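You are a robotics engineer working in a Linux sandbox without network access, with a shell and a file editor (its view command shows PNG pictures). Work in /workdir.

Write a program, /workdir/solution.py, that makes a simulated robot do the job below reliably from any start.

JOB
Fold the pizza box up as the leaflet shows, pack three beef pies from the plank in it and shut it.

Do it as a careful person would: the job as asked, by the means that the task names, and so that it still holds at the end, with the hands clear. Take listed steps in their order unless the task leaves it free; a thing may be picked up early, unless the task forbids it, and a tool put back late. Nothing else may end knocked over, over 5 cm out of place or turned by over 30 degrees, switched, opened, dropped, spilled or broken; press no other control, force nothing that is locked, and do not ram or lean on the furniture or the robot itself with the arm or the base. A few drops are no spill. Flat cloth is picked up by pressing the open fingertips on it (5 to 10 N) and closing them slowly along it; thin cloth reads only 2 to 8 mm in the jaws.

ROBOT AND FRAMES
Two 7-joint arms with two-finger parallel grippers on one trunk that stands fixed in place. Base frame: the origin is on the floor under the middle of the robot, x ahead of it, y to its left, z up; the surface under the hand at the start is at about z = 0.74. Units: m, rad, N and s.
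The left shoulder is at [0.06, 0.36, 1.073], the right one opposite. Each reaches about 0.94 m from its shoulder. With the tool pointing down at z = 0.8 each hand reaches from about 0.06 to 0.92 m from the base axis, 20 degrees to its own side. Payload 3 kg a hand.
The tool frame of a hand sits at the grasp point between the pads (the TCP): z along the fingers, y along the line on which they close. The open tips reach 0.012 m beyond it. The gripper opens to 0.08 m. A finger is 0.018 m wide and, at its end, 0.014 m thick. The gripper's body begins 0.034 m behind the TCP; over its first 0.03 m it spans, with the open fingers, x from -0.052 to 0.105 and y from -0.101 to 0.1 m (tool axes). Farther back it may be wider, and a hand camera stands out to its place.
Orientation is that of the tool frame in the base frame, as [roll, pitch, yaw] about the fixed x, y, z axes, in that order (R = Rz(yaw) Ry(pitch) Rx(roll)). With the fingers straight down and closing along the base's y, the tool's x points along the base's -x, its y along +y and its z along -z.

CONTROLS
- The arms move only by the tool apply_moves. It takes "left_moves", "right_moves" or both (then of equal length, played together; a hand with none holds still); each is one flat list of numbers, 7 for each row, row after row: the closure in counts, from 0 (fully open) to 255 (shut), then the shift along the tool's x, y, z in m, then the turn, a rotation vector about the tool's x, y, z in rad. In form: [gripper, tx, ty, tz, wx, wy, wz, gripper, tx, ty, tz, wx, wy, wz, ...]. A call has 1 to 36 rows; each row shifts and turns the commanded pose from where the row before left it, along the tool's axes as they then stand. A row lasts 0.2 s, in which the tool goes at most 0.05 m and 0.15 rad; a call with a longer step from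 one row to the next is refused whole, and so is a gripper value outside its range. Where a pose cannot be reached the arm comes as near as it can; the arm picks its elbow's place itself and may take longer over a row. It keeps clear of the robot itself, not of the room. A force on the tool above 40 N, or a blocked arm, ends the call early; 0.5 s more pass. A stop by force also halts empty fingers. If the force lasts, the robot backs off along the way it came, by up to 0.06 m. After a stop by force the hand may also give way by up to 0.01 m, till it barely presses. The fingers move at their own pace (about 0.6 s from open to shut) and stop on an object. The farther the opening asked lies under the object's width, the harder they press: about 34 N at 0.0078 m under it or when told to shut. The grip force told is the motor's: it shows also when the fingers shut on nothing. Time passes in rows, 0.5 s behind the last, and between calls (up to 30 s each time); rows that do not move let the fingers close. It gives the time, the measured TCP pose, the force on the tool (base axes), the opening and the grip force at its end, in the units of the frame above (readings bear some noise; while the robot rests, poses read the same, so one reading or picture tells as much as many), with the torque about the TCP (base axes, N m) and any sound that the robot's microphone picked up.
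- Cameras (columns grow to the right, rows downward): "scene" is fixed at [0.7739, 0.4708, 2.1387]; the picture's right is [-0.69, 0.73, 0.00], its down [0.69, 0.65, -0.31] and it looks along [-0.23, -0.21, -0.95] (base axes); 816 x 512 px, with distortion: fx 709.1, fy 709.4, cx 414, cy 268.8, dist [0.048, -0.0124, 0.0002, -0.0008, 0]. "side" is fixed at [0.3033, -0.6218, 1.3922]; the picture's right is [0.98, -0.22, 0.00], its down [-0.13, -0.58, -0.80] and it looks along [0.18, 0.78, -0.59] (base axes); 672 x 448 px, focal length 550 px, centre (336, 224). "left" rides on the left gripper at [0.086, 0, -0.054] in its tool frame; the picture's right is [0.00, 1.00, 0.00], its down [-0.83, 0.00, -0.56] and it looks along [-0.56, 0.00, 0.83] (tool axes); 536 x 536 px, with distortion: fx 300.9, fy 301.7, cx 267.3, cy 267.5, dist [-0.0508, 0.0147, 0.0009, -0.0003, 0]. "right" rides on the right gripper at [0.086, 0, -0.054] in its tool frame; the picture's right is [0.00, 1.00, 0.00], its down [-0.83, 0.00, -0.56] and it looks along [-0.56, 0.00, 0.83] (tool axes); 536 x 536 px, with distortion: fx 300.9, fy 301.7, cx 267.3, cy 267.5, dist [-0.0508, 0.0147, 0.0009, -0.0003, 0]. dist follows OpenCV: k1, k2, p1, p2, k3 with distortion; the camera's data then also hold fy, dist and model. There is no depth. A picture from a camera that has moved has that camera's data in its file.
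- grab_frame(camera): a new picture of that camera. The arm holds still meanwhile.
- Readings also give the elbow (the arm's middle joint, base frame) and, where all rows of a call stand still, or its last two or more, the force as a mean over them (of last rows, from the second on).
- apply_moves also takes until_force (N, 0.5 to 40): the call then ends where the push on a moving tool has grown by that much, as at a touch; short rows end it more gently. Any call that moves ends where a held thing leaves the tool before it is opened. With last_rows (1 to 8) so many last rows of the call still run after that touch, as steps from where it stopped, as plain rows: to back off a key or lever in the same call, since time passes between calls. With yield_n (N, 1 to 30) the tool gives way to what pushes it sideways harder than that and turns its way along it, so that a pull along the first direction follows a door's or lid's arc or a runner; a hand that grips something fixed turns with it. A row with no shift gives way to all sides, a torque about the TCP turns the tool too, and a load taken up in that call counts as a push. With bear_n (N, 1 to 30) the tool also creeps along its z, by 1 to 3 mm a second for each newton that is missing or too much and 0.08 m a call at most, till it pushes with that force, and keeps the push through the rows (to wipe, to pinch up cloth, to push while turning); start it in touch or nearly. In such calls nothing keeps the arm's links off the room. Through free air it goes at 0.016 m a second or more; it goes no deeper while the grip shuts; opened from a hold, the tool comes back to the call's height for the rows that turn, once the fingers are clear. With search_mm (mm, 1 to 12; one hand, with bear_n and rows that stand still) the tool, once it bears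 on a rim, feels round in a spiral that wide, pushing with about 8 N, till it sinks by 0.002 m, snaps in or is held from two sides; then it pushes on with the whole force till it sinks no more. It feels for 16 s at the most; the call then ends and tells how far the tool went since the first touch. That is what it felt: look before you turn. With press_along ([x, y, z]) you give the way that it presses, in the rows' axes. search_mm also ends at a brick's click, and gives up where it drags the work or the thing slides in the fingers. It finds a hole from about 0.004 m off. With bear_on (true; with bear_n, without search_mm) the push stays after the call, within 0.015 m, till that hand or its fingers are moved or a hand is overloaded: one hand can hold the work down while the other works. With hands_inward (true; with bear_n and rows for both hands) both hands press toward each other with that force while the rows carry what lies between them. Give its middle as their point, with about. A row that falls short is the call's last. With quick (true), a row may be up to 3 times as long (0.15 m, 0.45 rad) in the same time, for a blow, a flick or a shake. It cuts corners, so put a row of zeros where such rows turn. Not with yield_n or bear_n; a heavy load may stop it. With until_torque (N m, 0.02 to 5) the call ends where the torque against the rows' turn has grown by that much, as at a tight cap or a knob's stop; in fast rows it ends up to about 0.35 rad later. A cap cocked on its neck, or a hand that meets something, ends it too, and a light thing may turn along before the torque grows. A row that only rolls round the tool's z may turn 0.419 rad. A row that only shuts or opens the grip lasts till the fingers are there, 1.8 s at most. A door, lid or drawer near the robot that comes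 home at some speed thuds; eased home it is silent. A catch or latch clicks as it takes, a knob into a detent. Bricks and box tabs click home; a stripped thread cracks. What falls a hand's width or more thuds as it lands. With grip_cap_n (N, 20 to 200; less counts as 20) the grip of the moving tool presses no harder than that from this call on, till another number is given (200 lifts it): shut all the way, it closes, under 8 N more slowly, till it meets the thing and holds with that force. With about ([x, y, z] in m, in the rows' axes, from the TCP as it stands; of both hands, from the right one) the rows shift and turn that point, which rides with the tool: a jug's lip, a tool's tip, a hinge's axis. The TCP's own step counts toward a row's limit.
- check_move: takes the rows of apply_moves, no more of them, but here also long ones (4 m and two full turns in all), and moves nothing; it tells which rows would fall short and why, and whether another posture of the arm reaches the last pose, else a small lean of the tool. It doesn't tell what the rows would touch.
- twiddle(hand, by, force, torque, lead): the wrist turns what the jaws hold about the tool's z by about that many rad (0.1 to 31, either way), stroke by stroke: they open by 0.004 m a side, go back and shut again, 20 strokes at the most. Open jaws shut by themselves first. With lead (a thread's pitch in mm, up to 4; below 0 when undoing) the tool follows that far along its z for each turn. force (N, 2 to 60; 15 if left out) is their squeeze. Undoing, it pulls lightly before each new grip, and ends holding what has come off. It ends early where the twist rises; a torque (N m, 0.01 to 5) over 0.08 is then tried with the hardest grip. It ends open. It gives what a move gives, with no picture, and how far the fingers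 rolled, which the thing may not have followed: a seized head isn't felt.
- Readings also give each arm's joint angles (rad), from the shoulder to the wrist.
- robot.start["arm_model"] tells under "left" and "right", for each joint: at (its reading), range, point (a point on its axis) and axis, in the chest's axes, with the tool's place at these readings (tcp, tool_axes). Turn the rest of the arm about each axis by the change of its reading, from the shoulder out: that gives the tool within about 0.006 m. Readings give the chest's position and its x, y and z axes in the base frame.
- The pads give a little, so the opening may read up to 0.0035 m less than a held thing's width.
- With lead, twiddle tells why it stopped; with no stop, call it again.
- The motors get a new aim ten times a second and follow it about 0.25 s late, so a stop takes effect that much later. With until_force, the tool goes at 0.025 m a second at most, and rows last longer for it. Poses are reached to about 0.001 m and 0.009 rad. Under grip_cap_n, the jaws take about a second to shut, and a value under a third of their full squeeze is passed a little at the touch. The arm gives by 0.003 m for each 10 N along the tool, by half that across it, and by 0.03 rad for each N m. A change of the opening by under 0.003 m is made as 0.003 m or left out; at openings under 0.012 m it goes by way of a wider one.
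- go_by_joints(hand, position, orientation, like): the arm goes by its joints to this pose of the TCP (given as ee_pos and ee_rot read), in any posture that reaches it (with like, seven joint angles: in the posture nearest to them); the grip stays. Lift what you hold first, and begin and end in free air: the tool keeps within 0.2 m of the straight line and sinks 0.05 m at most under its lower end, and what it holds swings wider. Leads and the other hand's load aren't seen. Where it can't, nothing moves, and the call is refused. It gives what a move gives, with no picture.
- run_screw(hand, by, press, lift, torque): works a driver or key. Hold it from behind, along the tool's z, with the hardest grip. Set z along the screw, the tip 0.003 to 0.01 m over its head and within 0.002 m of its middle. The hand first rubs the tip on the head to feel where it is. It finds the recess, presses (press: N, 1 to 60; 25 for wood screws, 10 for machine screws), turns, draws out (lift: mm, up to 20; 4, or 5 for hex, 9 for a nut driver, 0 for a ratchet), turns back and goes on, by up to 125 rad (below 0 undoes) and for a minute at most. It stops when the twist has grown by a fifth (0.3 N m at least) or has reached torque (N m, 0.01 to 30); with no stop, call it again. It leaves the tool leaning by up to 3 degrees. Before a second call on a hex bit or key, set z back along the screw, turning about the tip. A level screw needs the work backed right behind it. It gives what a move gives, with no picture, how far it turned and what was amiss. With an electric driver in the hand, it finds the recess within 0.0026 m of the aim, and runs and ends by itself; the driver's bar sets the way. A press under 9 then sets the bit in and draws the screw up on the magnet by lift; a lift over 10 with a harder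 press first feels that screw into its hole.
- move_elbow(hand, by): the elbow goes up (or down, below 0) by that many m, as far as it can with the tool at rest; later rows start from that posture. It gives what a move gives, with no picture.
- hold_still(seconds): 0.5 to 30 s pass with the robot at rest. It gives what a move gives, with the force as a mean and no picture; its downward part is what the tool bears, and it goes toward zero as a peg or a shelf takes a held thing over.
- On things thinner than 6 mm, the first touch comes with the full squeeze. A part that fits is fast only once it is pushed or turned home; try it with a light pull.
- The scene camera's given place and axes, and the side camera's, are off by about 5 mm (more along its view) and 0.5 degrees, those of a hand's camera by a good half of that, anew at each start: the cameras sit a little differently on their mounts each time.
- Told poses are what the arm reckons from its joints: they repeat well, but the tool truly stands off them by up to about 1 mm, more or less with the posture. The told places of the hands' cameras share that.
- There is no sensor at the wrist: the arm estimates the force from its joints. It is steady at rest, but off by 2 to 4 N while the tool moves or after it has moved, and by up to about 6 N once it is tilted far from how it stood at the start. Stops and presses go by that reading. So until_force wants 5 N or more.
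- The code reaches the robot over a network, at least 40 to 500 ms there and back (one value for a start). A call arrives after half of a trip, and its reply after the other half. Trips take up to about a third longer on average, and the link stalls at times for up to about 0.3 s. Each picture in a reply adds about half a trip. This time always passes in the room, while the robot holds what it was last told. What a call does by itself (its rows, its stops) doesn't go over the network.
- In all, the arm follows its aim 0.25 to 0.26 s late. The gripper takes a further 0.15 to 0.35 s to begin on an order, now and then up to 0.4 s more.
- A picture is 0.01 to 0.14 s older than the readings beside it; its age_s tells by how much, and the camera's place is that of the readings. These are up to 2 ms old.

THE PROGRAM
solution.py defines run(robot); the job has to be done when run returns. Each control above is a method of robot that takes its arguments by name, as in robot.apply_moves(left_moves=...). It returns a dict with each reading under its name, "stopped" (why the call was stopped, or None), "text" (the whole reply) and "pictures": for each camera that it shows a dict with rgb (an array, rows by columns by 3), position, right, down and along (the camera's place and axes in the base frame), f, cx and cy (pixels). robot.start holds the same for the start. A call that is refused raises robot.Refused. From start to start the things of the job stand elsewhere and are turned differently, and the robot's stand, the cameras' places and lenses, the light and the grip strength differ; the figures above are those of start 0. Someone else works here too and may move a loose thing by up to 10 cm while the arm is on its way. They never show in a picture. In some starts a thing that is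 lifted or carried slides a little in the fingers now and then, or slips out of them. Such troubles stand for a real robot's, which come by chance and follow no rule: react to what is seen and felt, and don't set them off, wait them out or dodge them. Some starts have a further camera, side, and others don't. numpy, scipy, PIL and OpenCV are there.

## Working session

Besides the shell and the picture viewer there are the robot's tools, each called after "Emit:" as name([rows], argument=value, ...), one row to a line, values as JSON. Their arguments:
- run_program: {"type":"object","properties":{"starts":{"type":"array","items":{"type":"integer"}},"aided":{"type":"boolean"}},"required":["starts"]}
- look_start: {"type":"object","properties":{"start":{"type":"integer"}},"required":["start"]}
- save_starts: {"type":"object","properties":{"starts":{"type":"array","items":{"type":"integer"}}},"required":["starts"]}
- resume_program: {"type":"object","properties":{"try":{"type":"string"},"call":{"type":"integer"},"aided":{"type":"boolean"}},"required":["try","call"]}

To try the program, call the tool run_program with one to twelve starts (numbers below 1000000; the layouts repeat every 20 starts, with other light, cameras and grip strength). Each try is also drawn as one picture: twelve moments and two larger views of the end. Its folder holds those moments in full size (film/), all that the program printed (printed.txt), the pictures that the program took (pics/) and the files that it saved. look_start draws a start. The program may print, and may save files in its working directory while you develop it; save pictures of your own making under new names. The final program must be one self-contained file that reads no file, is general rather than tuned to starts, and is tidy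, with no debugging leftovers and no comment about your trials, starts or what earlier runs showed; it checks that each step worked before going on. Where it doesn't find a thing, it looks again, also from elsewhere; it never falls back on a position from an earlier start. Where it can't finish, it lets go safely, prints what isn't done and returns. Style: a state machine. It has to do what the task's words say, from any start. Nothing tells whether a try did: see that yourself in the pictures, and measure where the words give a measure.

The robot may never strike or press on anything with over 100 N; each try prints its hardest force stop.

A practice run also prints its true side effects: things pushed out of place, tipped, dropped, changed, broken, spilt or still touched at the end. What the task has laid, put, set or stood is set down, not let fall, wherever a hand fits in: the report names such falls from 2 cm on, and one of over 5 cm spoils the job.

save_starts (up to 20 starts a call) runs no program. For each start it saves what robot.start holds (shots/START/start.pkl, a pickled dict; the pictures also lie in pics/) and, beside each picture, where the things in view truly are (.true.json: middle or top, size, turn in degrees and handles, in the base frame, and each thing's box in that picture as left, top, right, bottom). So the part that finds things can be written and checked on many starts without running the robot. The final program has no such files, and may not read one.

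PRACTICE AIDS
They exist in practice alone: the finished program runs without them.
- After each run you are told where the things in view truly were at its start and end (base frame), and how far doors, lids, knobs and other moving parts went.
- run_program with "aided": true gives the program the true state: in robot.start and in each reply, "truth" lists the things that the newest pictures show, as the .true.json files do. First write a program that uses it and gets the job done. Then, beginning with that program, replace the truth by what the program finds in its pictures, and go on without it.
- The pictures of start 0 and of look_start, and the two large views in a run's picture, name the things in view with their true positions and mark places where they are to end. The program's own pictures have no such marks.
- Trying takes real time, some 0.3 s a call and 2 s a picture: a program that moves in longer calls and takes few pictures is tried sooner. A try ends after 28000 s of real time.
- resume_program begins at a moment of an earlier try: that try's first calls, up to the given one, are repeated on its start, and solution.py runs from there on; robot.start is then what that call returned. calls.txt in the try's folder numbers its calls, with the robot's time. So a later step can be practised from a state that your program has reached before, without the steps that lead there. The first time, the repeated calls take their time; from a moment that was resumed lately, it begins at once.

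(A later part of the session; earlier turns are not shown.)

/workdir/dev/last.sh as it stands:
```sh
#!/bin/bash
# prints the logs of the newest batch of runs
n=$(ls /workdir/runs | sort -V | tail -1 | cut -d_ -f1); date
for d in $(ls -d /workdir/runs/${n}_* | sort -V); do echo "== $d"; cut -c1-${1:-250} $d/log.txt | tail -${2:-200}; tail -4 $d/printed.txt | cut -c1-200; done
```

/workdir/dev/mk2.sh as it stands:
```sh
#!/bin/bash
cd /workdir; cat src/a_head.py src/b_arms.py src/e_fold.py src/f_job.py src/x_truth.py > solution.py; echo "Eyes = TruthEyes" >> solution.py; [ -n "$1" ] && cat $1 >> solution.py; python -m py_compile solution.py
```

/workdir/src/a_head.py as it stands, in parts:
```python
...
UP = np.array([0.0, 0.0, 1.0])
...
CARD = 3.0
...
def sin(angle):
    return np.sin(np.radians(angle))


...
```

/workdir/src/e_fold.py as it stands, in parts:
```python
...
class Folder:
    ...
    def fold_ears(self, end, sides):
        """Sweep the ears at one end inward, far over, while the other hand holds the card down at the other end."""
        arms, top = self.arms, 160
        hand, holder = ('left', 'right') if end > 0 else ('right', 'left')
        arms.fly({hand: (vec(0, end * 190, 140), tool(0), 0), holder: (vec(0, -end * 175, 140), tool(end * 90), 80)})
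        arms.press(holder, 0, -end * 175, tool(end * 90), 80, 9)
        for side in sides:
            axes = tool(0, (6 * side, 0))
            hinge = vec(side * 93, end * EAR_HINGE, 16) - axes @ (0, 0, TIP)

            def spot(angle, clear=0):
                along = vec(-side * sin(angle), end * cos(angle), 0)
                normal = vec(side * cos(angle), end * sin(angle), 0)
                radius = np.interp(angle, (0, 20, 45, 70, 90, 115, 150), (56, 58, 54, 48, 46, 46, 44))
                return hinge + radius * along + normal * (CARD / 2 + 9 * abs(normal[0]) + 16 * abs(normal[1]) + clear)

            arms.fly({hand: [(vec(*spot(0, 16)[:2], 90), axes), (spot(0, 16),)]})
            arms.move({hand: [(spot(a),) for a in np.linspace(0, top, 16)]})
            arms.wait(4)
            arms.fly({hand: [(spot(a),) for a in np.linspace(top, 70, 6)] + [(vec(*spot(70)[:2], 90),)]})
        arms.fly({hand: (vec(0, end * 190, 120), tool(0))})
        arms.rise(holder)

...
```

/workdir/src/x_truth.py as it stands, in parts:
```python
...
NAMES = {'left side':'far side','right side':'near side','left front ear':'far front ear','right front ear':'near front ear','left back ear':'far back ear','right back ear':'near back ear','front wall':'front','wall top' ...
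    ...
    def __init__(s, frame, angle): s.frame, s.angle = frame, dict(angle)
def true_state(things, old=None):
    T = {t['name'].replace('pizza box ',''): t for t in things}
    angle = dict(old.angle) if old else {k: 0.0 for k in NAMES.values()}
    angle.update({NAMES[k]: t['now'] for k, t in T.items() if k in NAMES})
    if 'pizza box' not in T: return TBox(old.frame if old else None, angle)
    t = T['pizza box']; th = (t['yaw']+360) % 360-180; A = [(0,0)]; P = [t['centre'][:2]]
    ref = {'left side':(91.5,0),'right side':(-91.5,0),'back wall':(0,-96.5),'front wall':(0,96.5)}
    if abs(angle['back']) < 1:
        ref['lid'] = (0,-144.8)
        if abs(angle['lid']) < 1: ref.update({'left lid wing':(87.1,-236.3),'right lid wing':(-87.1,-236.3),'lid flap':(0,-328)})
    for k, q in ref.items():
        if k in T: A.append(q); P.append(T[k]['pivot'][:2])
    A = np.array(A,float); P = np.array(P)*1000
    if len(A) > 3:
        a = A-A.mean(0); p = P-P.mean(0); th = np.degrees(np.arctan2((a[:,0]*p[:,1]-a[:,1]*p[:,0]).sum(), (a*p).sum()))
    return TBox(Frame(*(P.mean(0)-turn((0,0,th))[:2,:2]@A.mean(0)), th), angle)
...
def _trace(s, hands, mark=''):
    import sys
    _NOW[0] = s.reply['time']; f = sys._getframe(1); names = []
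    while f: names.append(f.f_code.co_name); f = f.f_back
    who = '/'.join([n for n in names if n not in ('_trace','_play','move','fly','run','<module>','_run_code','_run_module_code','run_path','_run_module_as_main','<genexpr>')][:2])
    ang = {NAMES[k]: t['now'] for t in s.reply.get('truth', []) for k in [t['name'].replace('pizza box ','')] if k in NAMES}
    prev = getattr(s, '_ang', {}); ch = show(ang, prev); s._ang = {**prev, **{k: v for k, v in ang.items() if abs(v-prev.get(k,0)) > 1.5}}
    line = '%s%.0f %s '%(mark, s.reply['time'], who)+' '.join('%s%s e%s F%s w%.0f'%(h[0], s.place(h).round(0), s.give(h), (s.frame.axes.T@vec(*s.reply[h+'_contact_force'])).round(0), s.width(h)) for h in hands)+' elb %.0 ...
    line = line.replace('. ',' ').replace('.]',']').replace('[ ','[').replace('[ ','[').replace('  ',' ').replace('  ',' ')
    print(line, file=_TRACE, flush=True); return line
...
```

Emit:
resume_program(try="054_start15", call=60, aided=true)

```text
start 15: the program ran to its end; ended at 125 s after 27 calls; force stops 0; side effects: pz box inner is still touched; pz box right back ear is still touched; picture: runs/055_start15/film.png
truly, at the start (base frame, m): pizza box middle [0.387, 0.09, 0.741], turned -175.0 degrees; beef pie middle [0.513, 0.53, 0.766], turned -144.0 degrees; pizza box inside top [0.388, 0.088, 0.743], turned -175.0 degrees; beef pie middle [0.378, 0.388, 0.766], turned 136.0 degrees; beef pie middle [0.436, 0.467, 0.766], turned 176.0 degrees; plank middle [0.441, 0.463, 0.746], turned -44.0 degrees; pizza box left side middle [0.503, 0.101, 0.741], turned to 0.0 degrees (shut 90.0, open 0.0); pizza box left back ear middle [0.513, -0.019, 0.741], turned to 0.0 degrees (shut 90.0, open 0.0); pizza box left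 front ear middle [0.491, 0.222, 0.741], turned to -0.0 degrees (shut 90.0, open 0.0); pizza box back wall middle [0.398, -0.03, 0.741], turned to -0.0 degrees (shut 90.0, open 0.0); pizza box front wall middle [0.376, 0.21, 0.741], turned to -0.0 degrees (shut 90.0, open 0.0); pizza box wall top middle [0.374, 0.238, 0.741], turned to -0.0 degrees (shut 90.0, open 0.0); pizza box inner wall middle [0.371, 0.264, 0.741], turned to 0.0 degrees (shut 90.0, open 0.0); box leaflet middle [0.692, -0.086, 0.873], turned -95.0 degrees; pizza box right side middle [0.272, 0.079, 0.741], turned to 0.0 degrees (shut 90.0, open 0.0); pizza box left lid wing middle [0.515, -0.139, 0.741], turned to 0.0 degrees (shut 90.0, open 0.0)
truly, at the end (base frame, m): pizza box middle [0.408, -0.021, 0.742], turned 180.0 degrees; beef pie middle [0.513, 0.53, 0.766], turned -144.0 degrees; pizza box inside top [0.408, -0.023, 0.743], turned 180.0 degrees; beef pie middle [0.378, 0.388, 0.766], turned 136.0 degrees; beef pie middle [0.436, 0.467, 0.766], turned 176.0 degrees; pizza box inner wall middle [0.409, 0.154, 0.741], turned to 0.5 degrees (shut 90.0, open 0.0); pizza box right back ear middle [0.319, -0.089, 0.767], turned to 157.7 degrees (shut 90.0, open 0.0); pizza box wall top middle [0.409, 0.127, 0.741], turned to -0.4 degrees (shut 90.0, open 0.0); pizza box front wall middle [0.409, 0.1, 0.741], turned to -0.0 degrees (shut 90.0, open 0.0); pizza box right side middle [0.31, -0.021, 0.765], turned to 72.9 degrees (shut 90.0, open 0.0); pizza box back wall middle [0.408, -0.142, 0.742], turned to 0.0 degrees (shut 90.0, open 0.0); pizza box right front ear middle [0.309, 0.102, 0.764], turned to -1.3 degrees (shut 90.0, open 0.0); pizza box left front ear middle [0.508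, 0.101, 0.764], turned to -1.1 degrees (shut 90.0, open 0.0); pizza box left back ear middle [0.481, -0.114, 0.773], turned to 91.1 degrees (shut 90.0, open 0.0); pizza box left side middle [0.507, -0.021, 0.764], turned to 71.3 degrees (shut 90.0, open 0.0); pizza box right lid wing middle [0.301, -0.26, 0.742], turned to 0.1 degrees (shut 90.0, open 0.0)
truly, parts that move: pizza box left side turns from 90 (shut) to 0 (open) degrees: 0 at the start, 0 to 135.3 on the way, 71.3 at the end; pizza box left back ear turns from 90 (shut) to 0 (open) degrees: 0 at the start, -1.3 to 157.1 on the way, 91.1 at the end; pizza box left front ear turns from 90 (shut) to 0 (open) degrees: -0 at the start, -1.3 to 0.8 on the way, -1.1 at the end; pizza box back wall turns from 90 (shut) to 0 (open) degrees: -0 at the start, -0.5 to 0.3 on the way, 0 at the end; pizza box front wall turns from 90 (shut) to 0 (open) degrees: -0 at the start, -0 to 0.2 on the way, -0 at the end; pizza box wall top turns from 90 (shut) to 0 (open) degrees: -0 at the start, -0.4 to -0 on the way, -0.4 at the end; pizza box inner wall turns from 90 (shut) to 0 (open) degrees: 0 at the start, 0 to 0.5 on the way, 0.5 at the end; pizza box right side turns from 90 (shut) to 0 (open) degrees: 0 at the start, 0 to 135.4 on the way, 72.9 at the end
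```

```bash
cd /workdir && dev/last.sh
```

```text
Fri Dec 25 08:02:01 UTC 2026
== /workdir/runs/055_start15
0 111 r[-106 -149 28] e[-1 0.5 0.2] F[-2 0 -1] w0 elb 18 39 
11 112 r[-97 -151 28] e[-0.3 0.3 0.5] F[-1 -0 -1] w0 elb 18 33 
21 113 r[-89 -152 28] e[-0.8 0.8 0.3] F[-2 -0 -1] w0 elb 18 25 
32 114 r[-80 -149 28] e[-1 0.8 0.1] F[-1 -1 1] w0 elb 18 15 
43 115 r[-72 -146 28] e[-0.5 0.4 0.3] F[-2 -1 -0] w0 elb 18 7 
53 116 r[-65 -140 28] e[-0.5 0.5 0.6] F[-2 -2 -0] w0 elb 18 -0 
64 116 r[-59 -132 28] e[-0.7 1 0.6] F[-1 -1 0] w0 elb 18 -6 
75 118 r[-54 -124 29] e[-0.7 0.6 0.7] F[0 -1 -1] w0 elb 18 -10 
85 119 r[-50 -115 29] e[-0.9 0.1 0.8] F[-2 -3 4] w0 elb 18 -13 
96 120 r[-47 -106 29] e[-0.2 1.1 0.9] F[0 -2 1] w0 elb 18 -16 
107 121 r[-46 -98 28] e[-0.9 0.7 0.4] F[-0 -1 1] w0 elb 18 -18 
117 122 r[-45 -89 28] e[-0.8 0.7 0.4] F[0 -0 -0] w0 elb 18 -19 
128 123 r[-47 -80 28] e[-0.6 0.8 0.2] F[1 -1 -0] w0 elb 18 -20 
139 124 r[-51 -71 28] e[-0.4 0.8 0.2] F[1 -1 -0] w0 elb 18 -20 
149 124 r[-57 -63 28] e[-0.5 1 0.2] F[-0 -1 -0] w0 elb 18 -20 
160 125 r[-65 -57 28] e[-0.6 0.5 0.4] F[0 -1 -0] w0 elb 18 -20 
```

```bash
cd /workdir && grep -h -i "sweep\|ear\|roll\|front" runs/038*/log.txt | cut -c1-220 | head -30; python - <<'E'
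s=open('/workdir/src/e_fold.py').read()
s=s.replace('''                return hinge + radius * along + normal * (CARD / 2 + 9 * abs(normal[0]) + 16 * abs(normal[1]) + clear)''',
'''                beside = CARD / 2 + 9 * abs(normal[0]) + 16 * abs(normal[1]) + clear
                return hinge + radius * along + beside * normal + 8 * sin(angle) * UP''')
s=s.replace('''        """Sweep the ears at one end inward, far over, while the other hand holds the card down at the other end."""''',
'''        """Sweep the ears at one end inward, far over, while the other hand holds the card down at the other end.

        The finger rises with the ear, which hangs on a leaning wall; held low, the ear would snag on the floor.
        """''')
open('/workdir/src/e_fold.py','w').write(s)
E
dev/mk2.sh
```

```text
slid l t=188 p [  0.  231.9  17.6] e [ 0.  -0.3 -1.4] F [-2. -8. 13.] w9.4 | far=88.8 near=88.8 nFe=89.6 front=89.6 top=81.1 inner=99.3 
box [455.9 122.9] 3.2 far=88.8 nFe=89.6 front=89.5 top=81.0 inner=98.0
down t=198 l x3.9 z0.7 F[-2. -2. -1.] r x3.3 z0.4 F[-2. -1.  1.] far=88.8 near=88.8 nFe=89.6 fBe=90.4 nBe=90.1
lifted t=200 l x1.5 z4.2 F[11. -3. -2.] r x0.6 z2.4 F[-14.   0.  -1.] far=88.8 near=88.8 nFe=89.6 fBe=90.4 nBe=90.1
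13 t=201 l x1.0 z7.2 F[25. -4. -2.] r x-0.0 z8.0 F[-27.   2.  -1.] far=88.8 near=88.8 nFe=89.6 fBe=90.4 nBe=90.0 fW=9.5 nW=10.6
21 t=202 l x0.7 z11.0 F[25. -5. -2.] r x-0.6 z11.3 F[-27.   1.  -2.] far=88.8 near=88.8 nFe=89.6 fBe=90.4 nBe=90.0 fW=12.5 nW=12.8
40 t=204 l x-4.0 z25.1 F[19. -1.  6.] r x-3.6 z20.9 F[-24.   0.  -1.] far=88.8 near=88.8 nFe=89.6 fBe=90.4 nBe=90.0 fW=39.9 nW=15.4
64 t=205 l x-14.3 z37.0 F[16.  1. 20.] r x-14.2 z25.1 F[-27.  -4.  12.] far=88.8 near=88.8 nFe=89.6 fBe=90.4 nBe=90.0 fW=63.9 nW=37.3
95 t=206 l x-41.3 z28.0 F[-4. -3.  7.] r x-40.6 z24.8 F[-2.  1. -1.] far=88.8 near=88.8 nFe=89.6 fBe=90.4 nBe=90.0 fW=140.2 nW=14.5
rest t=208 l x10.7 z110.0 F[-2. -3.  0.] r x9.8 z110.4 F[-0. -0. -0.] far=88.8 near=88.8 fBe=90.4 nBe=90.0 top=81.0 fW=71.9 nW=14.5
box [521.3 126.4] 3.0 far=88.8 near=88.8 fBe=90.4 nBe=90.0 top=81.0 fW=71.9 nW=14.5
press l t=217 p [   0.3 -189.9   16.3] e [0.3 0.1 8.9] F [-7.  3. 18.] w79.9 | far=88.8 near=88.8 fBe=90.4 nBe=90.0 inner=98.0 fW=71.9 nW=14.5 
  down r t=220 p [  -0.3 -377.9   13.9] e [-0.3  0.3  0.9] F [-1. -1.  2.] w20.2 | far=88.8 near=88.8 fBe=90.4 nBe=90.0 inner=98.0 fW=71.9 nW=14.5 
  preload r t=221 p [   0.1 -374.5   15.1] e [ 0.1 -6.2 -0.4] F [  1. -15.  -1.] w20.2 | far=88.8 near=88.8 fBe=90.4 nBe=90.0 inner=98.0 fW=71.9 nW=14.5 flap=2.9 
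  top r t=224 p [   0.5 -365.8   38.6] e [ 0.5 -6.8  3.3] F [ -2. -17.   7.] w19.9 | far=88.8 near=88.8 fBe=90.4 nBe=90.0 inner=98.0 fW=71.9 nW=14.5 flap=38.8 
  rest r t=226 p [   0.9 -382.    27.3] e [0.9 0.2 0.1] F [-1.  1.  0.] w20.2 | far=88.8 near=88.8 fBe=90.4 nBe=90.0 inner=98.0 fW=71.9 nW=14.5 flap=14.8 
box [522.6 127.1] 3.0 far=88.8 near=88.8 fBe=90.4 nBe=90.0 inner=98.0 fW=71.9 nW=14.5 flap=14.8
  flap 51 r t=229 p [   0.2 -363.    34.7] e [ 0.2 -4.1  3.4] F [ -4. -14.   6.] w20.2 | far=88.8 near=88.8 fBe=90.4 nBe=90.0 inner=98.0 fW=71.9 nW=14.5 flap=49.3 
  flap 96 r t=231 p [   0.2 -333.9   40.2] e [ 0.2 -1.1  0.5] F [-0. -5.  0.] w19.9 | far=88.7 near=88.8 fBe=90.4 nBe=90.0 inner=98.0 fW=71.9 nW=14.5 flap=98.4 
  flap 132 r t=232 p [   0.5 -318.6   33.4] e [ 0.5 -0.5  1.2] F [-1. -4.  3.] w20.2 | far=88.7 near=88.7 fBe=90.4 nBe=90.0 inner=98.1 fW=71.9 nW=14.5 flap=135.1 
  flap 168 r t=233 p [   0.4 -310.4   19.5] e [0.4 0.4 2. ] F [-1. -2.  4.] w20.2 | far=88.7 near=88.7 fBe=90.4 nBe=90.0 inner=98.1 fW=71.9 nW=14.5 flap=170.9 
  rest r t=242 p [   0.1 -356.    31.4] e [ 0.1  1.  -0.6] F [-0. -0.  1.] w20.2 | far=88.7 near=88.7 fBe=90.4 nBe=90.0 inner=98.1 fW=71.9 nW=14.5 flap=101.6 
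  NOTE the left forearm leant on something, up to 28 N
box [522.3 126.9] 3.1 far=88.7 near=88.7 nFe=89.6 nBe=90.0 front=89.5 top=81.0 inner=98.1 fW=71.9 nW=14.5 flap=101.6
  STOP stopped in row 2 (left hand): the arm was blocked (forearm on something outside); the comm the left forearm leant on something, up to 41 N
  at l t=247 p [ -1.8  16.2 119.4] e [ -1.8  -3.8 102.3] F [-1. -3. -1.] w79.9 | far=88.7 near=88.7 nFe=89.6 fBe=90.4 nBe=90.0 front=89.5 top=81.0 inner=98.1 fW=71.9 flap=101.6 
```

Emit:
run_program(starts=[15,11], aided=true)

```text
start 15: the program ran to its end; ended at 182 s after 112 calls; force stops 0; side effects: none; picture: runs/056_start15/film.png
truly, at the start (base frame, m): pizza box middle [0.387, 0.09, 0.741], turned -175.0 degrees; beef pie middle [0.513, 0.53, 0.766], turned -144.0 degrees; pizza box inside top [0.388, 0.088, 0.743], turned -175.0 degrees; beef pie middle [0.378, 0.388, 0.766], turned 136.0 degrees; beef pie middle [0.436, 0.467, 0.766], turned 176.0 degrees; plank middle [0.441, 0.463, 0.746], turned -44.0 degrees; pizza box left side middle [0.503, 0.101, 0.741], turned to 0.0 degrees (shut 90.0, open 0.0); pizza box left back ear middle [0.513, -0.019, 0.741], turned to 0.0 degrees (shut 90.0, open 0.0); pizza box left front ear middle [0.491, 0.222, 0.741], turned to -0.0 degrees (shut 90.0, open 0.0); pizza box back wall middle [0.398, -0.03, 0.741], turned to -0.0 degrees (shut 90.0, open 0.0); pizza box front wall middle [0.376, 0.21, 0.741], turned to -0.0 degrees (shut 90.0, open 0.0); pizza box wall top middle [0.374, 0.238, 0.741], turned to -0.0 degrees (shut 90.0, open 0.0); pizza box inner wall middle [0.371, 0.264, 0.741], turned to 0.0 degrees (shut 90.0, open 0.0); box leaflet middle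 [0.692, -0.086, 0.873], turned -95.0 degrees; pizza box right side middle [0.272, 0.079, 0.741], turned to 0.0 degrees (shut 90.0, open 0.0); pizza box left lid wing middle [0.515, -0.139, 0.741], turned to 0.0 degrees (shut 90.0, open 0.0)
truly, at the end (base frame, m): pizza box middle [0.408, -0.022, 0.742], turned 180.0 degrees; beef pie middle [0.513, 0.53, 0.766], turned -144.0 degrees; pizza box inside top [0.408, -0.024, 0.743], turned 180.0 degrees; beef pie middle [0.378, 0.388, 0.766], turned 136.0 degrees; beef pie middle [0.436, 0.467, 0.766], turned 176.0 degrees; pizza box right front ear middle [0.309, 0.1, 0.764], turned to -1.2 degrees (shut 90.0, open 0.0); pizza box right side middle [0.309, -0.022, 0.765], turned to 73.6 degrees (shut 90.0, open 0.0); pizza box lid middle [0.408, -0.259, 0.741], turned to -0.0 degrees (shut 90.0, open 0.0); pizza box front wall middle [0.408, 0.098, 0.742], turned to -0.0 degrees (shut 90.0, open 0.0); pizza box wall top middle [0.408, 0.126, 0.742], turned to -0.2 degrees (shut 90.0, open 0.0); pizza box right lid wing middle [0.302, -0.262, 0.742], turned to 0.1 degrees (shut 90.0, open 0.0); pizza box left front ear middle [0.507, 0.1, 0.764], turned to -0.9 degrees (shut 90.0, open 0.0); pizza box inner wall middle [0.408, 0.153, 0.742], turned to 0.3 degrees (shut 90.0, open 0.0); pizza box lid flap middle [0.407, -0.37, 0.742], turned to 0.3 degrees (shut 90.0, open 0.0); pizza box left side middle [0.507, -0.022, 0.764], turned to 71.5 degrees (shut 90.0, open 0.0); pizza box right back ear middle [0.335, -0.115, 0.772], turned to 91.2 degrees (shut 90.0, open 0.0)
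truly, parts that move: pizza box left side turns from 90 (shut) to 0 (open) degrees: 0 at the start, 0 to 135.1 on the way, 71.5 at the end; pizza box left back ear turns from 90 (shut) to 0 (open) degrees: 0 at the start, -1.1 to 157.2 on the way, 92.6 at the end; pizza box left front ear turns from 90 (shut) to 0 (open) degrees: -0 at the start, -1 to 0.4 on the way, -0.9 at the end; pizza box back wall turns from 90 (shut) to 0 (open) degrees: -0 at the start, -0.7 to 0.2 on the way, 0 at the end; pizza box front wall turns from 90 (shut) to 0 (open) degrees: -0 at the start, -0.1 to 0.2 on the way, -0 at the end; pizza box wall top turns from 90 (shut) to 0 (open) degrees: -0 at the start, -0.3 to -0 on the way, -0.2 at the end; pizza box inner wall turns from 90 (shut) to 0 (open) degrees: 0 at the start, 0 to 0.4 on the way, 0.3 at the end; pizza box right side turns from 90 (shut) to 0 (open) degrees: 0 at the start, 0 to 136.1 on the way, 73.6 at the end
Not finished: the step "back_ears" did not succeed, and the steps after it are not done.

start 11: the program ran to its end; ended at 220 s after 134 calls; force stops 0; side effects: none; picture: runs/056_start11/film.png
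truly, at the start (base frame, m): pizza box middle [0.67, 0.062, 0.741], turned 142.0 degrees; beef pie middle [0.676, 0.449, 0.766], turned -50.0 degrees; pizza box inside top [0.669, 0.061, 0.743], turned 142.0 degrees; beef pie middle [0.578, 0.461, 0.766], turned -10.0 degrees; beef pie middle [0.774, 0.46, 0.766], turned -90.0 degrees; pizza box back wall middle [0.597, -0.033, 0.741], turned to -0.0 degrees (shut 90.0, open 0.0); pizza box right back ear middle [0.506, 0.038, 0.741], turned to 0.0 degrees (shut 90.0, open 0.0); pizza box left back ear middle [0.688, -0.103, 0.741], turned to 0.0 degrees (shut 90.0, open 0.0); pizza box lid middle [0.526, -0.124, 0.741], turned to 0.0 degrees (shut 90.0, open 0.0); pizza box right side middle [0.579, 0.133, 0.741], turned to 0.0 degrees (shut 90.0, open 0.0); pizza box left side middle [0.762, -0.008, 0.741], turned to 0.0 degrees (shut 90.0, open 0.0); pizza box right lid wing middle [0.44, -0.062, 0.741], turned to 0.0 degrees (shut 90.0, open 0.0); pizza box left lid wing middle [0.608, -0.192, 0.741], turned to 0.0 degrees (shut 90.0, open 0.0); pizza box front wall middle [0.744, 0.158, 0.741], turned to -0.0 degrees (shut 90.0, open 0.0); pizza box right front ear middle [0.654, 0.23, 0.741], turned to -0.0 degrees (shut 90.0, open 0.0); pizza box wall top middle [0.761, 0.18, 0.741], turned to -0.0 degrees (shut 90.0, open 0.0)
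truly, at the end (base frame, m): pizza box middle [0.554, -0.019, 0.742], turned -180.0 degrees; beef pie middle [0.676, 0.449, 0.766], turned -50.0 degrees; pizza box inside top [0.554, -0.021, 0.743], turned -180.0 degrees; beef pie middle [0.578, 0.461, 0.766], turned -10.0 degrees; beef pie middle [0.774, 0.46, 0.766], turned -90.0 degrees; pizza box right front ear middle [0.454, 0.103, 0.764], turned to -1.2 degrees (shut 90.0, open 0.0); pizza box right side middle [0.455, -0.02, 0.765], turned to 73.3 degrees (shut 90.0, open 0.0); pizza box lid middle [0.555, -0.255, 0.741], turned to 0.0 degrees (shut 90.0, open 0.0); pizza box front wall middle [0.553, 0.102, 0.742], turned to -0.2 degrees (shut 90.0, open 0.0); pizza box right lid wing middle [0.449, -0.259, 0.742], turned to 0.1 degrees (shut 90.0, open 0.0); pizza box wall top middle [0.553, 0.129, 0.742], turned to -0.2 degrees (shut 90.0, open 0.0); pizza box left front ear middle [0.653, 0.104, 0.764], turned to -1.2 degrees (shut 90.0, open 0.0); pizza box lid flap middle [0.556, -0.366, 0.742], turned to 0.0 degrees (shut 90.0, open 0.0); pizza box inner wall middle [0.553, 0.156, 0.741], turned to 0.3 degrees (shut 90.0, open 0.0); pizza box right back ear middle [0.482, -0.112, 0.772], turned to 91.2 degrees (shut 90.0, open 0.0); pizza box left side middle [0.653, -0.019, 0.764], turned to 70.2 degrees (shut 90.0, open 0.0)
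truly, parts that move: pizza box back wall turns from 90 (shut) to 0 (open) degrees: -0 at the start, -0.5 to 0.7 on the way, 0 at the end; pizza box right back ear turns from 90 (shut) to 0 (open) degrees: 0 at the start, -2.1 to 157.4 on the way, 91.2 at the end; pizza box left back ear turns from 90 (shut) to 0 (open) degrees: 0 at the start, -1.7 to 156 on the way, 92.5 at the end; pizza box lid turns from 90 (shut) to 0 (open) degrees: 0 at the start, 0 to 0.3 on the way, 0 at the end; pizza box right side turns from 90 (shut) to 0 (open) degrees: 0 at the start, 0 to 135.9 on the way, 73.3 at the end; pizza box left side turns from 90 (shut) to 0 (open) degrees: 0 at the start, 0 to 135.6 on the way, 70.2 at the end; pizza box right lid wing turns from 90 (shut) to 0 (open) degrees: 0 at the start, 0 to 0.1 on the way, 0.1 at the end; pizza box left lid wing turns from 90 (shut) to 0 (open) degrees: 0 at the start, 0 to 1 on the way, 0.9 at the end
Not finished: the step "back_ears" did not succeed, and the steps after it are not done.
```

```bash
cd /workdir && dev/last.sh
```

```text
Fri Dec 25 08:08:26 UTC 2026
== /workdir/runs/056_start11
first         t=3 box 670 62 -37.7 
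calib         t=17 box 670 62 -37.7 
find          t=20 box 670 62 -37.7 
feel          t=50 box 670 62 -37.7 
place         t=79 box 554 -19 0.2 
sides         t=129 box 553 -18 0.3 fS=80 nS=80
back_ears     t=166 box 553 -19 0.3 fS=73 nS=73 nBe=91
back_ears     t=191 box 554 -19 0.3 
back_ears     t=217 box 554 -19 0.3 fS=70
  TROUBLE None
Not finished: the step "back_ears" did not succeed, and the steps after it are not done.
== /workdir/runs/056_start15
first         t=3 box 387 90 5.2 
calib         t=16 box 387 90 5.2 
find          t=19 box 387 90 5.2 
feel          t=22 box 387 90 5.2 
place         t=40 box 408 -19 -0.2 
sides         t=88 box 407 -21 -0.0 fS=79 nS=80
back_ears     t=127 box 407 -22 -0.0 fS=73 nS=74 nBe=91
back_ears     t=153 box 407 -22 -0.0 
back_ears     t=179 box 408 -22 -0.0 
  TROUBLE None
Not finished: the step "back_ears" did not succeed, and the steps after it are not done.
```

```bash
cd /workdir && python - <<'E'
s=open('src/x_truth.py').read()
s=s.replace("    angle.update({NAMES[k]","    angle.update(_ANG); angle.update({NAMES[k]")
s=s.replace("    if 'pizza box' not in T: return","    _ANG.update(angle)\n    if 'pizza box' not in T: return")
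s=s.replace("def true_state(","_ANG = {}\ndef true_state(")
s=s.replace("    prev = getattr(s, '_ang', {});","    _ANG.update(ang); prev = getattr(s, '_ang', {});")
open('src/x_truth.py','w').write(s)
E
dev/mk2.sh
```

```text
(no output)
```

Emit:
run_program(starts=[15,11], aided=true)

```text
start 15: the program ran to its end; ended at 188 s after 115 calls; force stops 1, the hardest at 40 N; side effects: none; picture: runs/057_start15/film.png
truly, at the start (base frame, m): pizza box middle [0.387, 0.09, 0.741], turned -175.0 degrees; beef pie middle [0.513, 0.53, 0.766], turned -144.0 degrees; pizza box inside top [0.388, 0.088, 0.743], turned -175.0 degrees; beef pie middle [0.378, 0.388, 0.766], turned 136.0 degrees; beef pie middle [0.436, 0.467, 0.766], turned 176.0 degrees; plank middle [0.441, 0.463, 0.746], turned -44.0 degrees; pizza box left side middle [0.503, 0.101, 0.741], turned to 0.0 degrees (shut 90.0, open 0.0); pizza box left back ear middle [0.513, -0.019, 0.741], turned to 0.0 degrees (shut 90.0, open 0.0); pizza box left front ear middle [0.491, 0.222, 0.741], turned to -0.0 degrees (shut 90.0, open 0.0); pizza box back wall middle [0.398, -0.03, 0.741], turned to -0.0 degrees (shut 90.0, open 0.0); pizza box front wall middle [0.376, 0.21, 0.741], turned to -0.0 degrees (shut 90.0, open 0.0); pizza box wall top middle [0.374, 0.238, 0.741], turned to -0.0 degrees (shut 90.0, open 0.0); pizza box inner wall middle [0.371, 0.264, 0.741], turned to 0.0 degrees (shut 90.0, open 0.0); box leaflet middle [0.692, -0.086, 0.873], turned -95.0 degrees; pizza box right side middle [0.272, 0.079, 0.741], turned to 0.0 degrees (shut 90.0, open 0.0); pizza box left lid wing middle [0.515, -0.139, 0.741], turned to 0.0 degrees (shut 90.0, open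 0.0)
truly, at the end (base frame, m): pizza box middle [0.444, -0.022, 0.742], turned 180.0 degrees; beef pie middle [0.513, 0.53, 0.766], turned -144.0 degrees; pizza box inside top [0.444, -0.024, 0.743], turned 180.0 degrees; beef pie middle [0.378, 0.388, 0.766], turned 136.0 degrees; beef pie middle [0.436, 0.467, 0.766], turned 176.0 degrees; pizza box right front ear middle [0.342, 0.101, 0.763], turned to -0.0 degrees (shut 90.0, open 0.0); pizza box lid middle [0.444, -0.258, 0.741], turned to 0.0 degrees (shut 90.0, open 0.0); pizza box right side middle [0.341, -0.022, 0.763], turned to 61.5 degrees (shut 90.0, open 0.0); pizza box front wall middle [0.445, 0.099, 0.742], turned to -0.0 degrees (shut 90.0, open 0.0); pizza box wall top middle [0.445, 0.126, 0.742], turned to -0.3 degrees (shut 90.0, open 0.0); pizza box right lid wing middle [0.338, -0.261, 0.742], turned to 0.4 degrees (shut 90.0, open 0.0); pizza box left front ear middle [0.544, 0.1, 0.765], turned to -7.9 degrees (shut 90.0, open 0.0); pizza box inner wall middle [0.445, 0.153, 0.741], turned to 0.3 degrees (shut 90.0, open 0.0); pizza box lid flap middle [0.444, -0.369, 0.742], turned to 0.4 degrees (shut 90.0, open 0.0); pizza box left side middle [0.54, -0.022, 0.765], turned to 79.9 degrees (shut 90.0, open 0.0); pizza box right back ear middle [0.365, -0.115, 0.775], turned to 90.4 degrees (shut 90.0, open 0.0)
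truly, parts that move: pizza box left side turns from 90 (shut) to 0 (open) degrees: 0 at the start, 0 to 145.6 on the way, 79.9 at the end; pizza box left back ear turns from 90 (shut) to 0 (open) degrees: 0 at the start, -22.1 to 156.9 on the way, 90.7 at the end; pizza box left front ear turns from 90 (shut) to 0 (open) degrees: -0 at the start, -21.7 to 0.5 on the way, -7.9 at the end; pizza box back wall turns from 90 (shut) to 0 (open) degrees: -0 at the start, -0.6 to 1.7 on the way, 0 at the end; pizza box front wall turns from 90 (shut) to 0 (open) degrees: -0 at the start, -0 to 1.5 on the way, -0 at the end; pizza box wall top turns from 90 (shut) to 0 (open) degrees: -0 at the start, -0.3 to -0 on the way, -0.3 at the end; pizza box inner wall turns from 90 (shut) to 0 (open) degrees: 0 at the start, 0 to 0.4 on the way, 0.3 at the end; pizza box right side turns from 90 (shut) to 0 (open) degrees: 0 at the start, 0 to 114.1 on the way, 61.5 at the end
sides: stopped in row 3 (right hand): the force on the tool passed its limit at 40 N (the readings are from after the stop); the commanded pose is now the measured one
Not finished: the step "sides" did not succeed, and the steps after it are not done.

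start 11: the program ran to its end; ended at 342 s after 196 calls; force stops 2, the hardest at 47 N; side effects: none; picture: runs/057_start11/film.png
truly, at the start (base frame, m): pizza box middle [0.67, 0.062, 0.741], turned 142.0 degrees; beef pie middle [0.676, 0.449, 0.766], turned -50.0 degrees; pizza box inside top [0.669, 0.061, 0.743], turned 142.0 degrees; beef pie middle [0.578, 0.461, 0.766], turned -10.0 degrees; beef pie middle [0.774, 0.46, 0.766], turned -90.0 degrees; pizza box back wall middle [0.597, -0.033, 0.741], turned to -0.0 degrees (shut 90.0, open 0.0); pizza box right back ear middle [0.506, 0.038, 0.741], turned to 0.0 degrees (shut 90.0, open 0.0); pizza box left back ear middle [0.688, -0.103, 0.741], turned to 0.0 degrees (shut 90.0, open 0.0); pizza box lid middle [0.526, -0.124, 0.741], turned to 0.0 degrees (shut 90.0, open 0.0); pizza box right side middle [0.579, 0.133, 0.741], turned to 0.0 degrees (shut 90.0, open 0.0); pizza box left side middle [0.762, -0.008, 0.741], turned to 0.0 degrees (shut 90.0, open 0.0); pizza box right lid wing middle [0.44, -0.062, 0.741], turned to 0.0 degrees (shut 90.0, open 0.0); pizza box left lid wing middle [0.608, -0.192, 0.741], turned to 0.0 degrees (shut 90.0, open 0.0); pizza box front wall middle [0.744, 0.158, 0.741], turned to -0.0 degrees (shut 90.0, open 0.0); pizza box right front ear middle [0.654, 0.23, 0.741], turned to -0.0 degrees (shut 90.0, open 0.0); pizza box wall top middle [0.761, 0.18, 0.741], turned to -0.0 degrees (shut 90.0, open 0.0)
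truly, at the end (base frame, m): pizza box middle [0.557, 0.073, 0.741], turned 179.0 degrees; beef pie middle [0.676, 0.449, 0.766], turned -50.0 degrees; pizza box inside top [0.557, 0.071, 0.743], turned 179.0 degrees; beef pie middle [0.578, 0.461, 0.766], turned -10.0 degrees; beef pie middle [0.774, 0.46, 0.766], turned -90.0 degrees; pizza box inner wall middle [0.558, 0.217, 0.785], turned to 35.5 degrees (shut 90.0, open 0.0); pizza box right front ear middle [0.49, 0.167, 0.771], turned to 88.5 degrees (shut 90.0, open 0.0); pizza box left front ear middle [0.626, 0.166, 0.771], turned to 87.6 degrees (shut 90.0, open 0.0); pizza box wall top middle [0.558, 0.217, 0.758], turned to 41.1 degrees (shut 90.0, open 0.0); pizza box front wall middle [0.558, 0.193, 0.749], turned to 16.9 degrees (shut 90.0, open 0.0); pizza box right side middle [0.461, 0.074, 0.765], turned to 78.9 degrees (shut 90.0, open 0.0); pizza box lid middle [0.554, -0.163, 0.742], turned to -0.1 degrees (shut 90.0, open 0.0); pizza box right lid wing middle [0.448, -0.166, 0.742], turned to 1.1 degrees (shut 90.0, open 0.0); pizza box lid flap middle [0.553, -0.274, 0.742], turned to 0.2 degrees (shut 90.0, open 0.0); pizza box left side middle [0.653, 0.072, 0.765], turned to 77.9 degrees (shut 90.0, open 0.0); pizza box right back ear middle [0.486, -0.019, 0.77], turned to 91.3 degrees (shut 90.0, open 0.0)
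truly, parts that move: pizza box back wall turns from 90 (shut) to 0 (open) degrees: -0 at the start, -0.6 to 2.8 on the way, 0.1 at the end; pizza box right back ear turns from 90 (shut) to 0 (open) degrees: 0 at the start, -3.3 to 157.5 on the way, 91.3 at the end; pizza box left back ear turns from 90 (shut) to 0 (open) degrees: 0 at the start, -0.9 to 154.9 on the way, 89.7 at the end; pizza box lid turns from 90 (shut) to 0 (open) degrees: 0 at the start, -0.3 to 2.7 on the way, -0.1 at the end; pizza box right side turns from 90 (shut) to 0 (open) degrees: 0 at the start, 0 to 136.7 on the way, 78.9 at the end; pizza box left side turns from 90 (shut) to 0 (open) degrees: 0 at the start, 0 to 134.9 on the way, 77.9 at the end; pizza box right lid wing turns from 90 (shut) to 0 (open) degrees: 0 at the start, 0 to 1.3 on the way, 1.1 at the end; pizza box left lid wing turns from 90 (shut) to 0 (open) degrees: 0 at the start, 0 to 0.7 on the way, 0.7 at the end
roll: stopped in row 22 (left hand): the force on the tool passed its limit at 43 N (the readings are from after the stop); the commanded pose is now the measured one
roll: stopped in row 9 (left hand): the force on the tool passed its limit at 47 N (the readings are from after the stop); the commanded pose is now the measured one
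```

```bash
cd /workdir && dev/last.sh
```

```text
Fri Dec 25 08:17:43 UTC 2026
== /workdir/runs/057_start11
first         t=2 box 670 62 -37.7 
calib         t=15 box 670 62 -37.7 
find          t=18 box 670 62 -37.7 
feel          t=49 box 670 62 -37.7 
place         t=77 box 555 -20 0.2 
sides         t=128 box 555 -20 0.3 fS=79 nS=80 nFe=-1
back_ears     t=166 box 555 -21 0.2 fS=72 nS=74 fBe=90 nBe=91
front_ears    t=204 box 556 -21 0.2 fS=75 nS=76 fFe=90 nFe=91
front         t=232 box 557 -22 0.3 front=39 top=4 inner=21
STOP 255 roll_front/roll l[1 88 36] e[0 0 0] F[0 1 2] w17 elb 83 -43 inner=74 front=89 top=89 nFe=90 fFe=90
    stopped in row 22 (left hand): the force on the tool passed its limit at 43 N (the readings are from after the
  TROUBLE stopped in row 22 (left hand): the force on the tool passed its limit at 43 N (t
roll          t=267 box 553 70 -0.7 fS=80 nS=81 fFe=89 nFe=89 front=51 top=53 inner=37
STOP 283 roll_front/roll l[1 86 63] e[0 0 0] F[2 3 4] w26 elb 60 -60 top=73 nBe=95 fFe=88 nS=89
    stopped in row 9 (left hand): the force on the tool passed its limit at 47 N (the readings are from after the 
  TROUBLE stopped in row 9 (left hand): the force on the tool passed its limit at 47 N (th
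roll          t=293 box 555 72 -0.6 nS=79 front=28 top=45 inner=33
front         t=317 box 556 72 -0.6 front=17 top=41
front         t=339 box 557 73 -0.6 inner=36
  TROUBLE None
roll: stopped in row 22 (left hand): the force on the tool passed its limit at 43 N (the readings are from after the stop); the commanded pose is now the measured one
roll: stopped in row 9 (left hand): the force on the tool passed its limit at 47 N (the readings are from after the stop); the commanded pose is now the measured one
== /workdir/runs/057_start15
first         t=3 box 387 90 5.2 
calib         t=16 box 387 90 5.2 
find          t=19 box 387 90 5.2 
feel          t=22 box 387 90 5.2 
place         t=40 box 407 -19 -0.1 
STOP 55 fold_sides/sides r[-106 1 25] e[0 0 0] F[-3 -1 0] w40 elb 58 66 fS=84
    stopped in row 3 (right hand): the force on the tool passed its limit at 40 N (the readings are from after the
  TROUBLE stopped in row 3 (right hand): the force on the tool passed its limit at 40 N (t
sides         t=64 box 412 -20 -0.3 fS=44 nS=41
sides         t=107 box 427 -21 -0.2 fS=83 nS=45 fFe=-1
sides         t=148 box 444 -22 -0.0 fS=86 nS=66 fFe=-8 fBe=-8
back_ears     t=185 box 444 -22 -0.0 fS=80 nS=62 fBe=91 nBe=90
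  TROUBLE None
sides: stopped in row 3 (right hand): the force on the tool passed its limit at 40 N (the readings are from after the stop); the commanded pose is now the measured one
Not finished: the step "sides" did not succeed, and the steps after it are not done.
```

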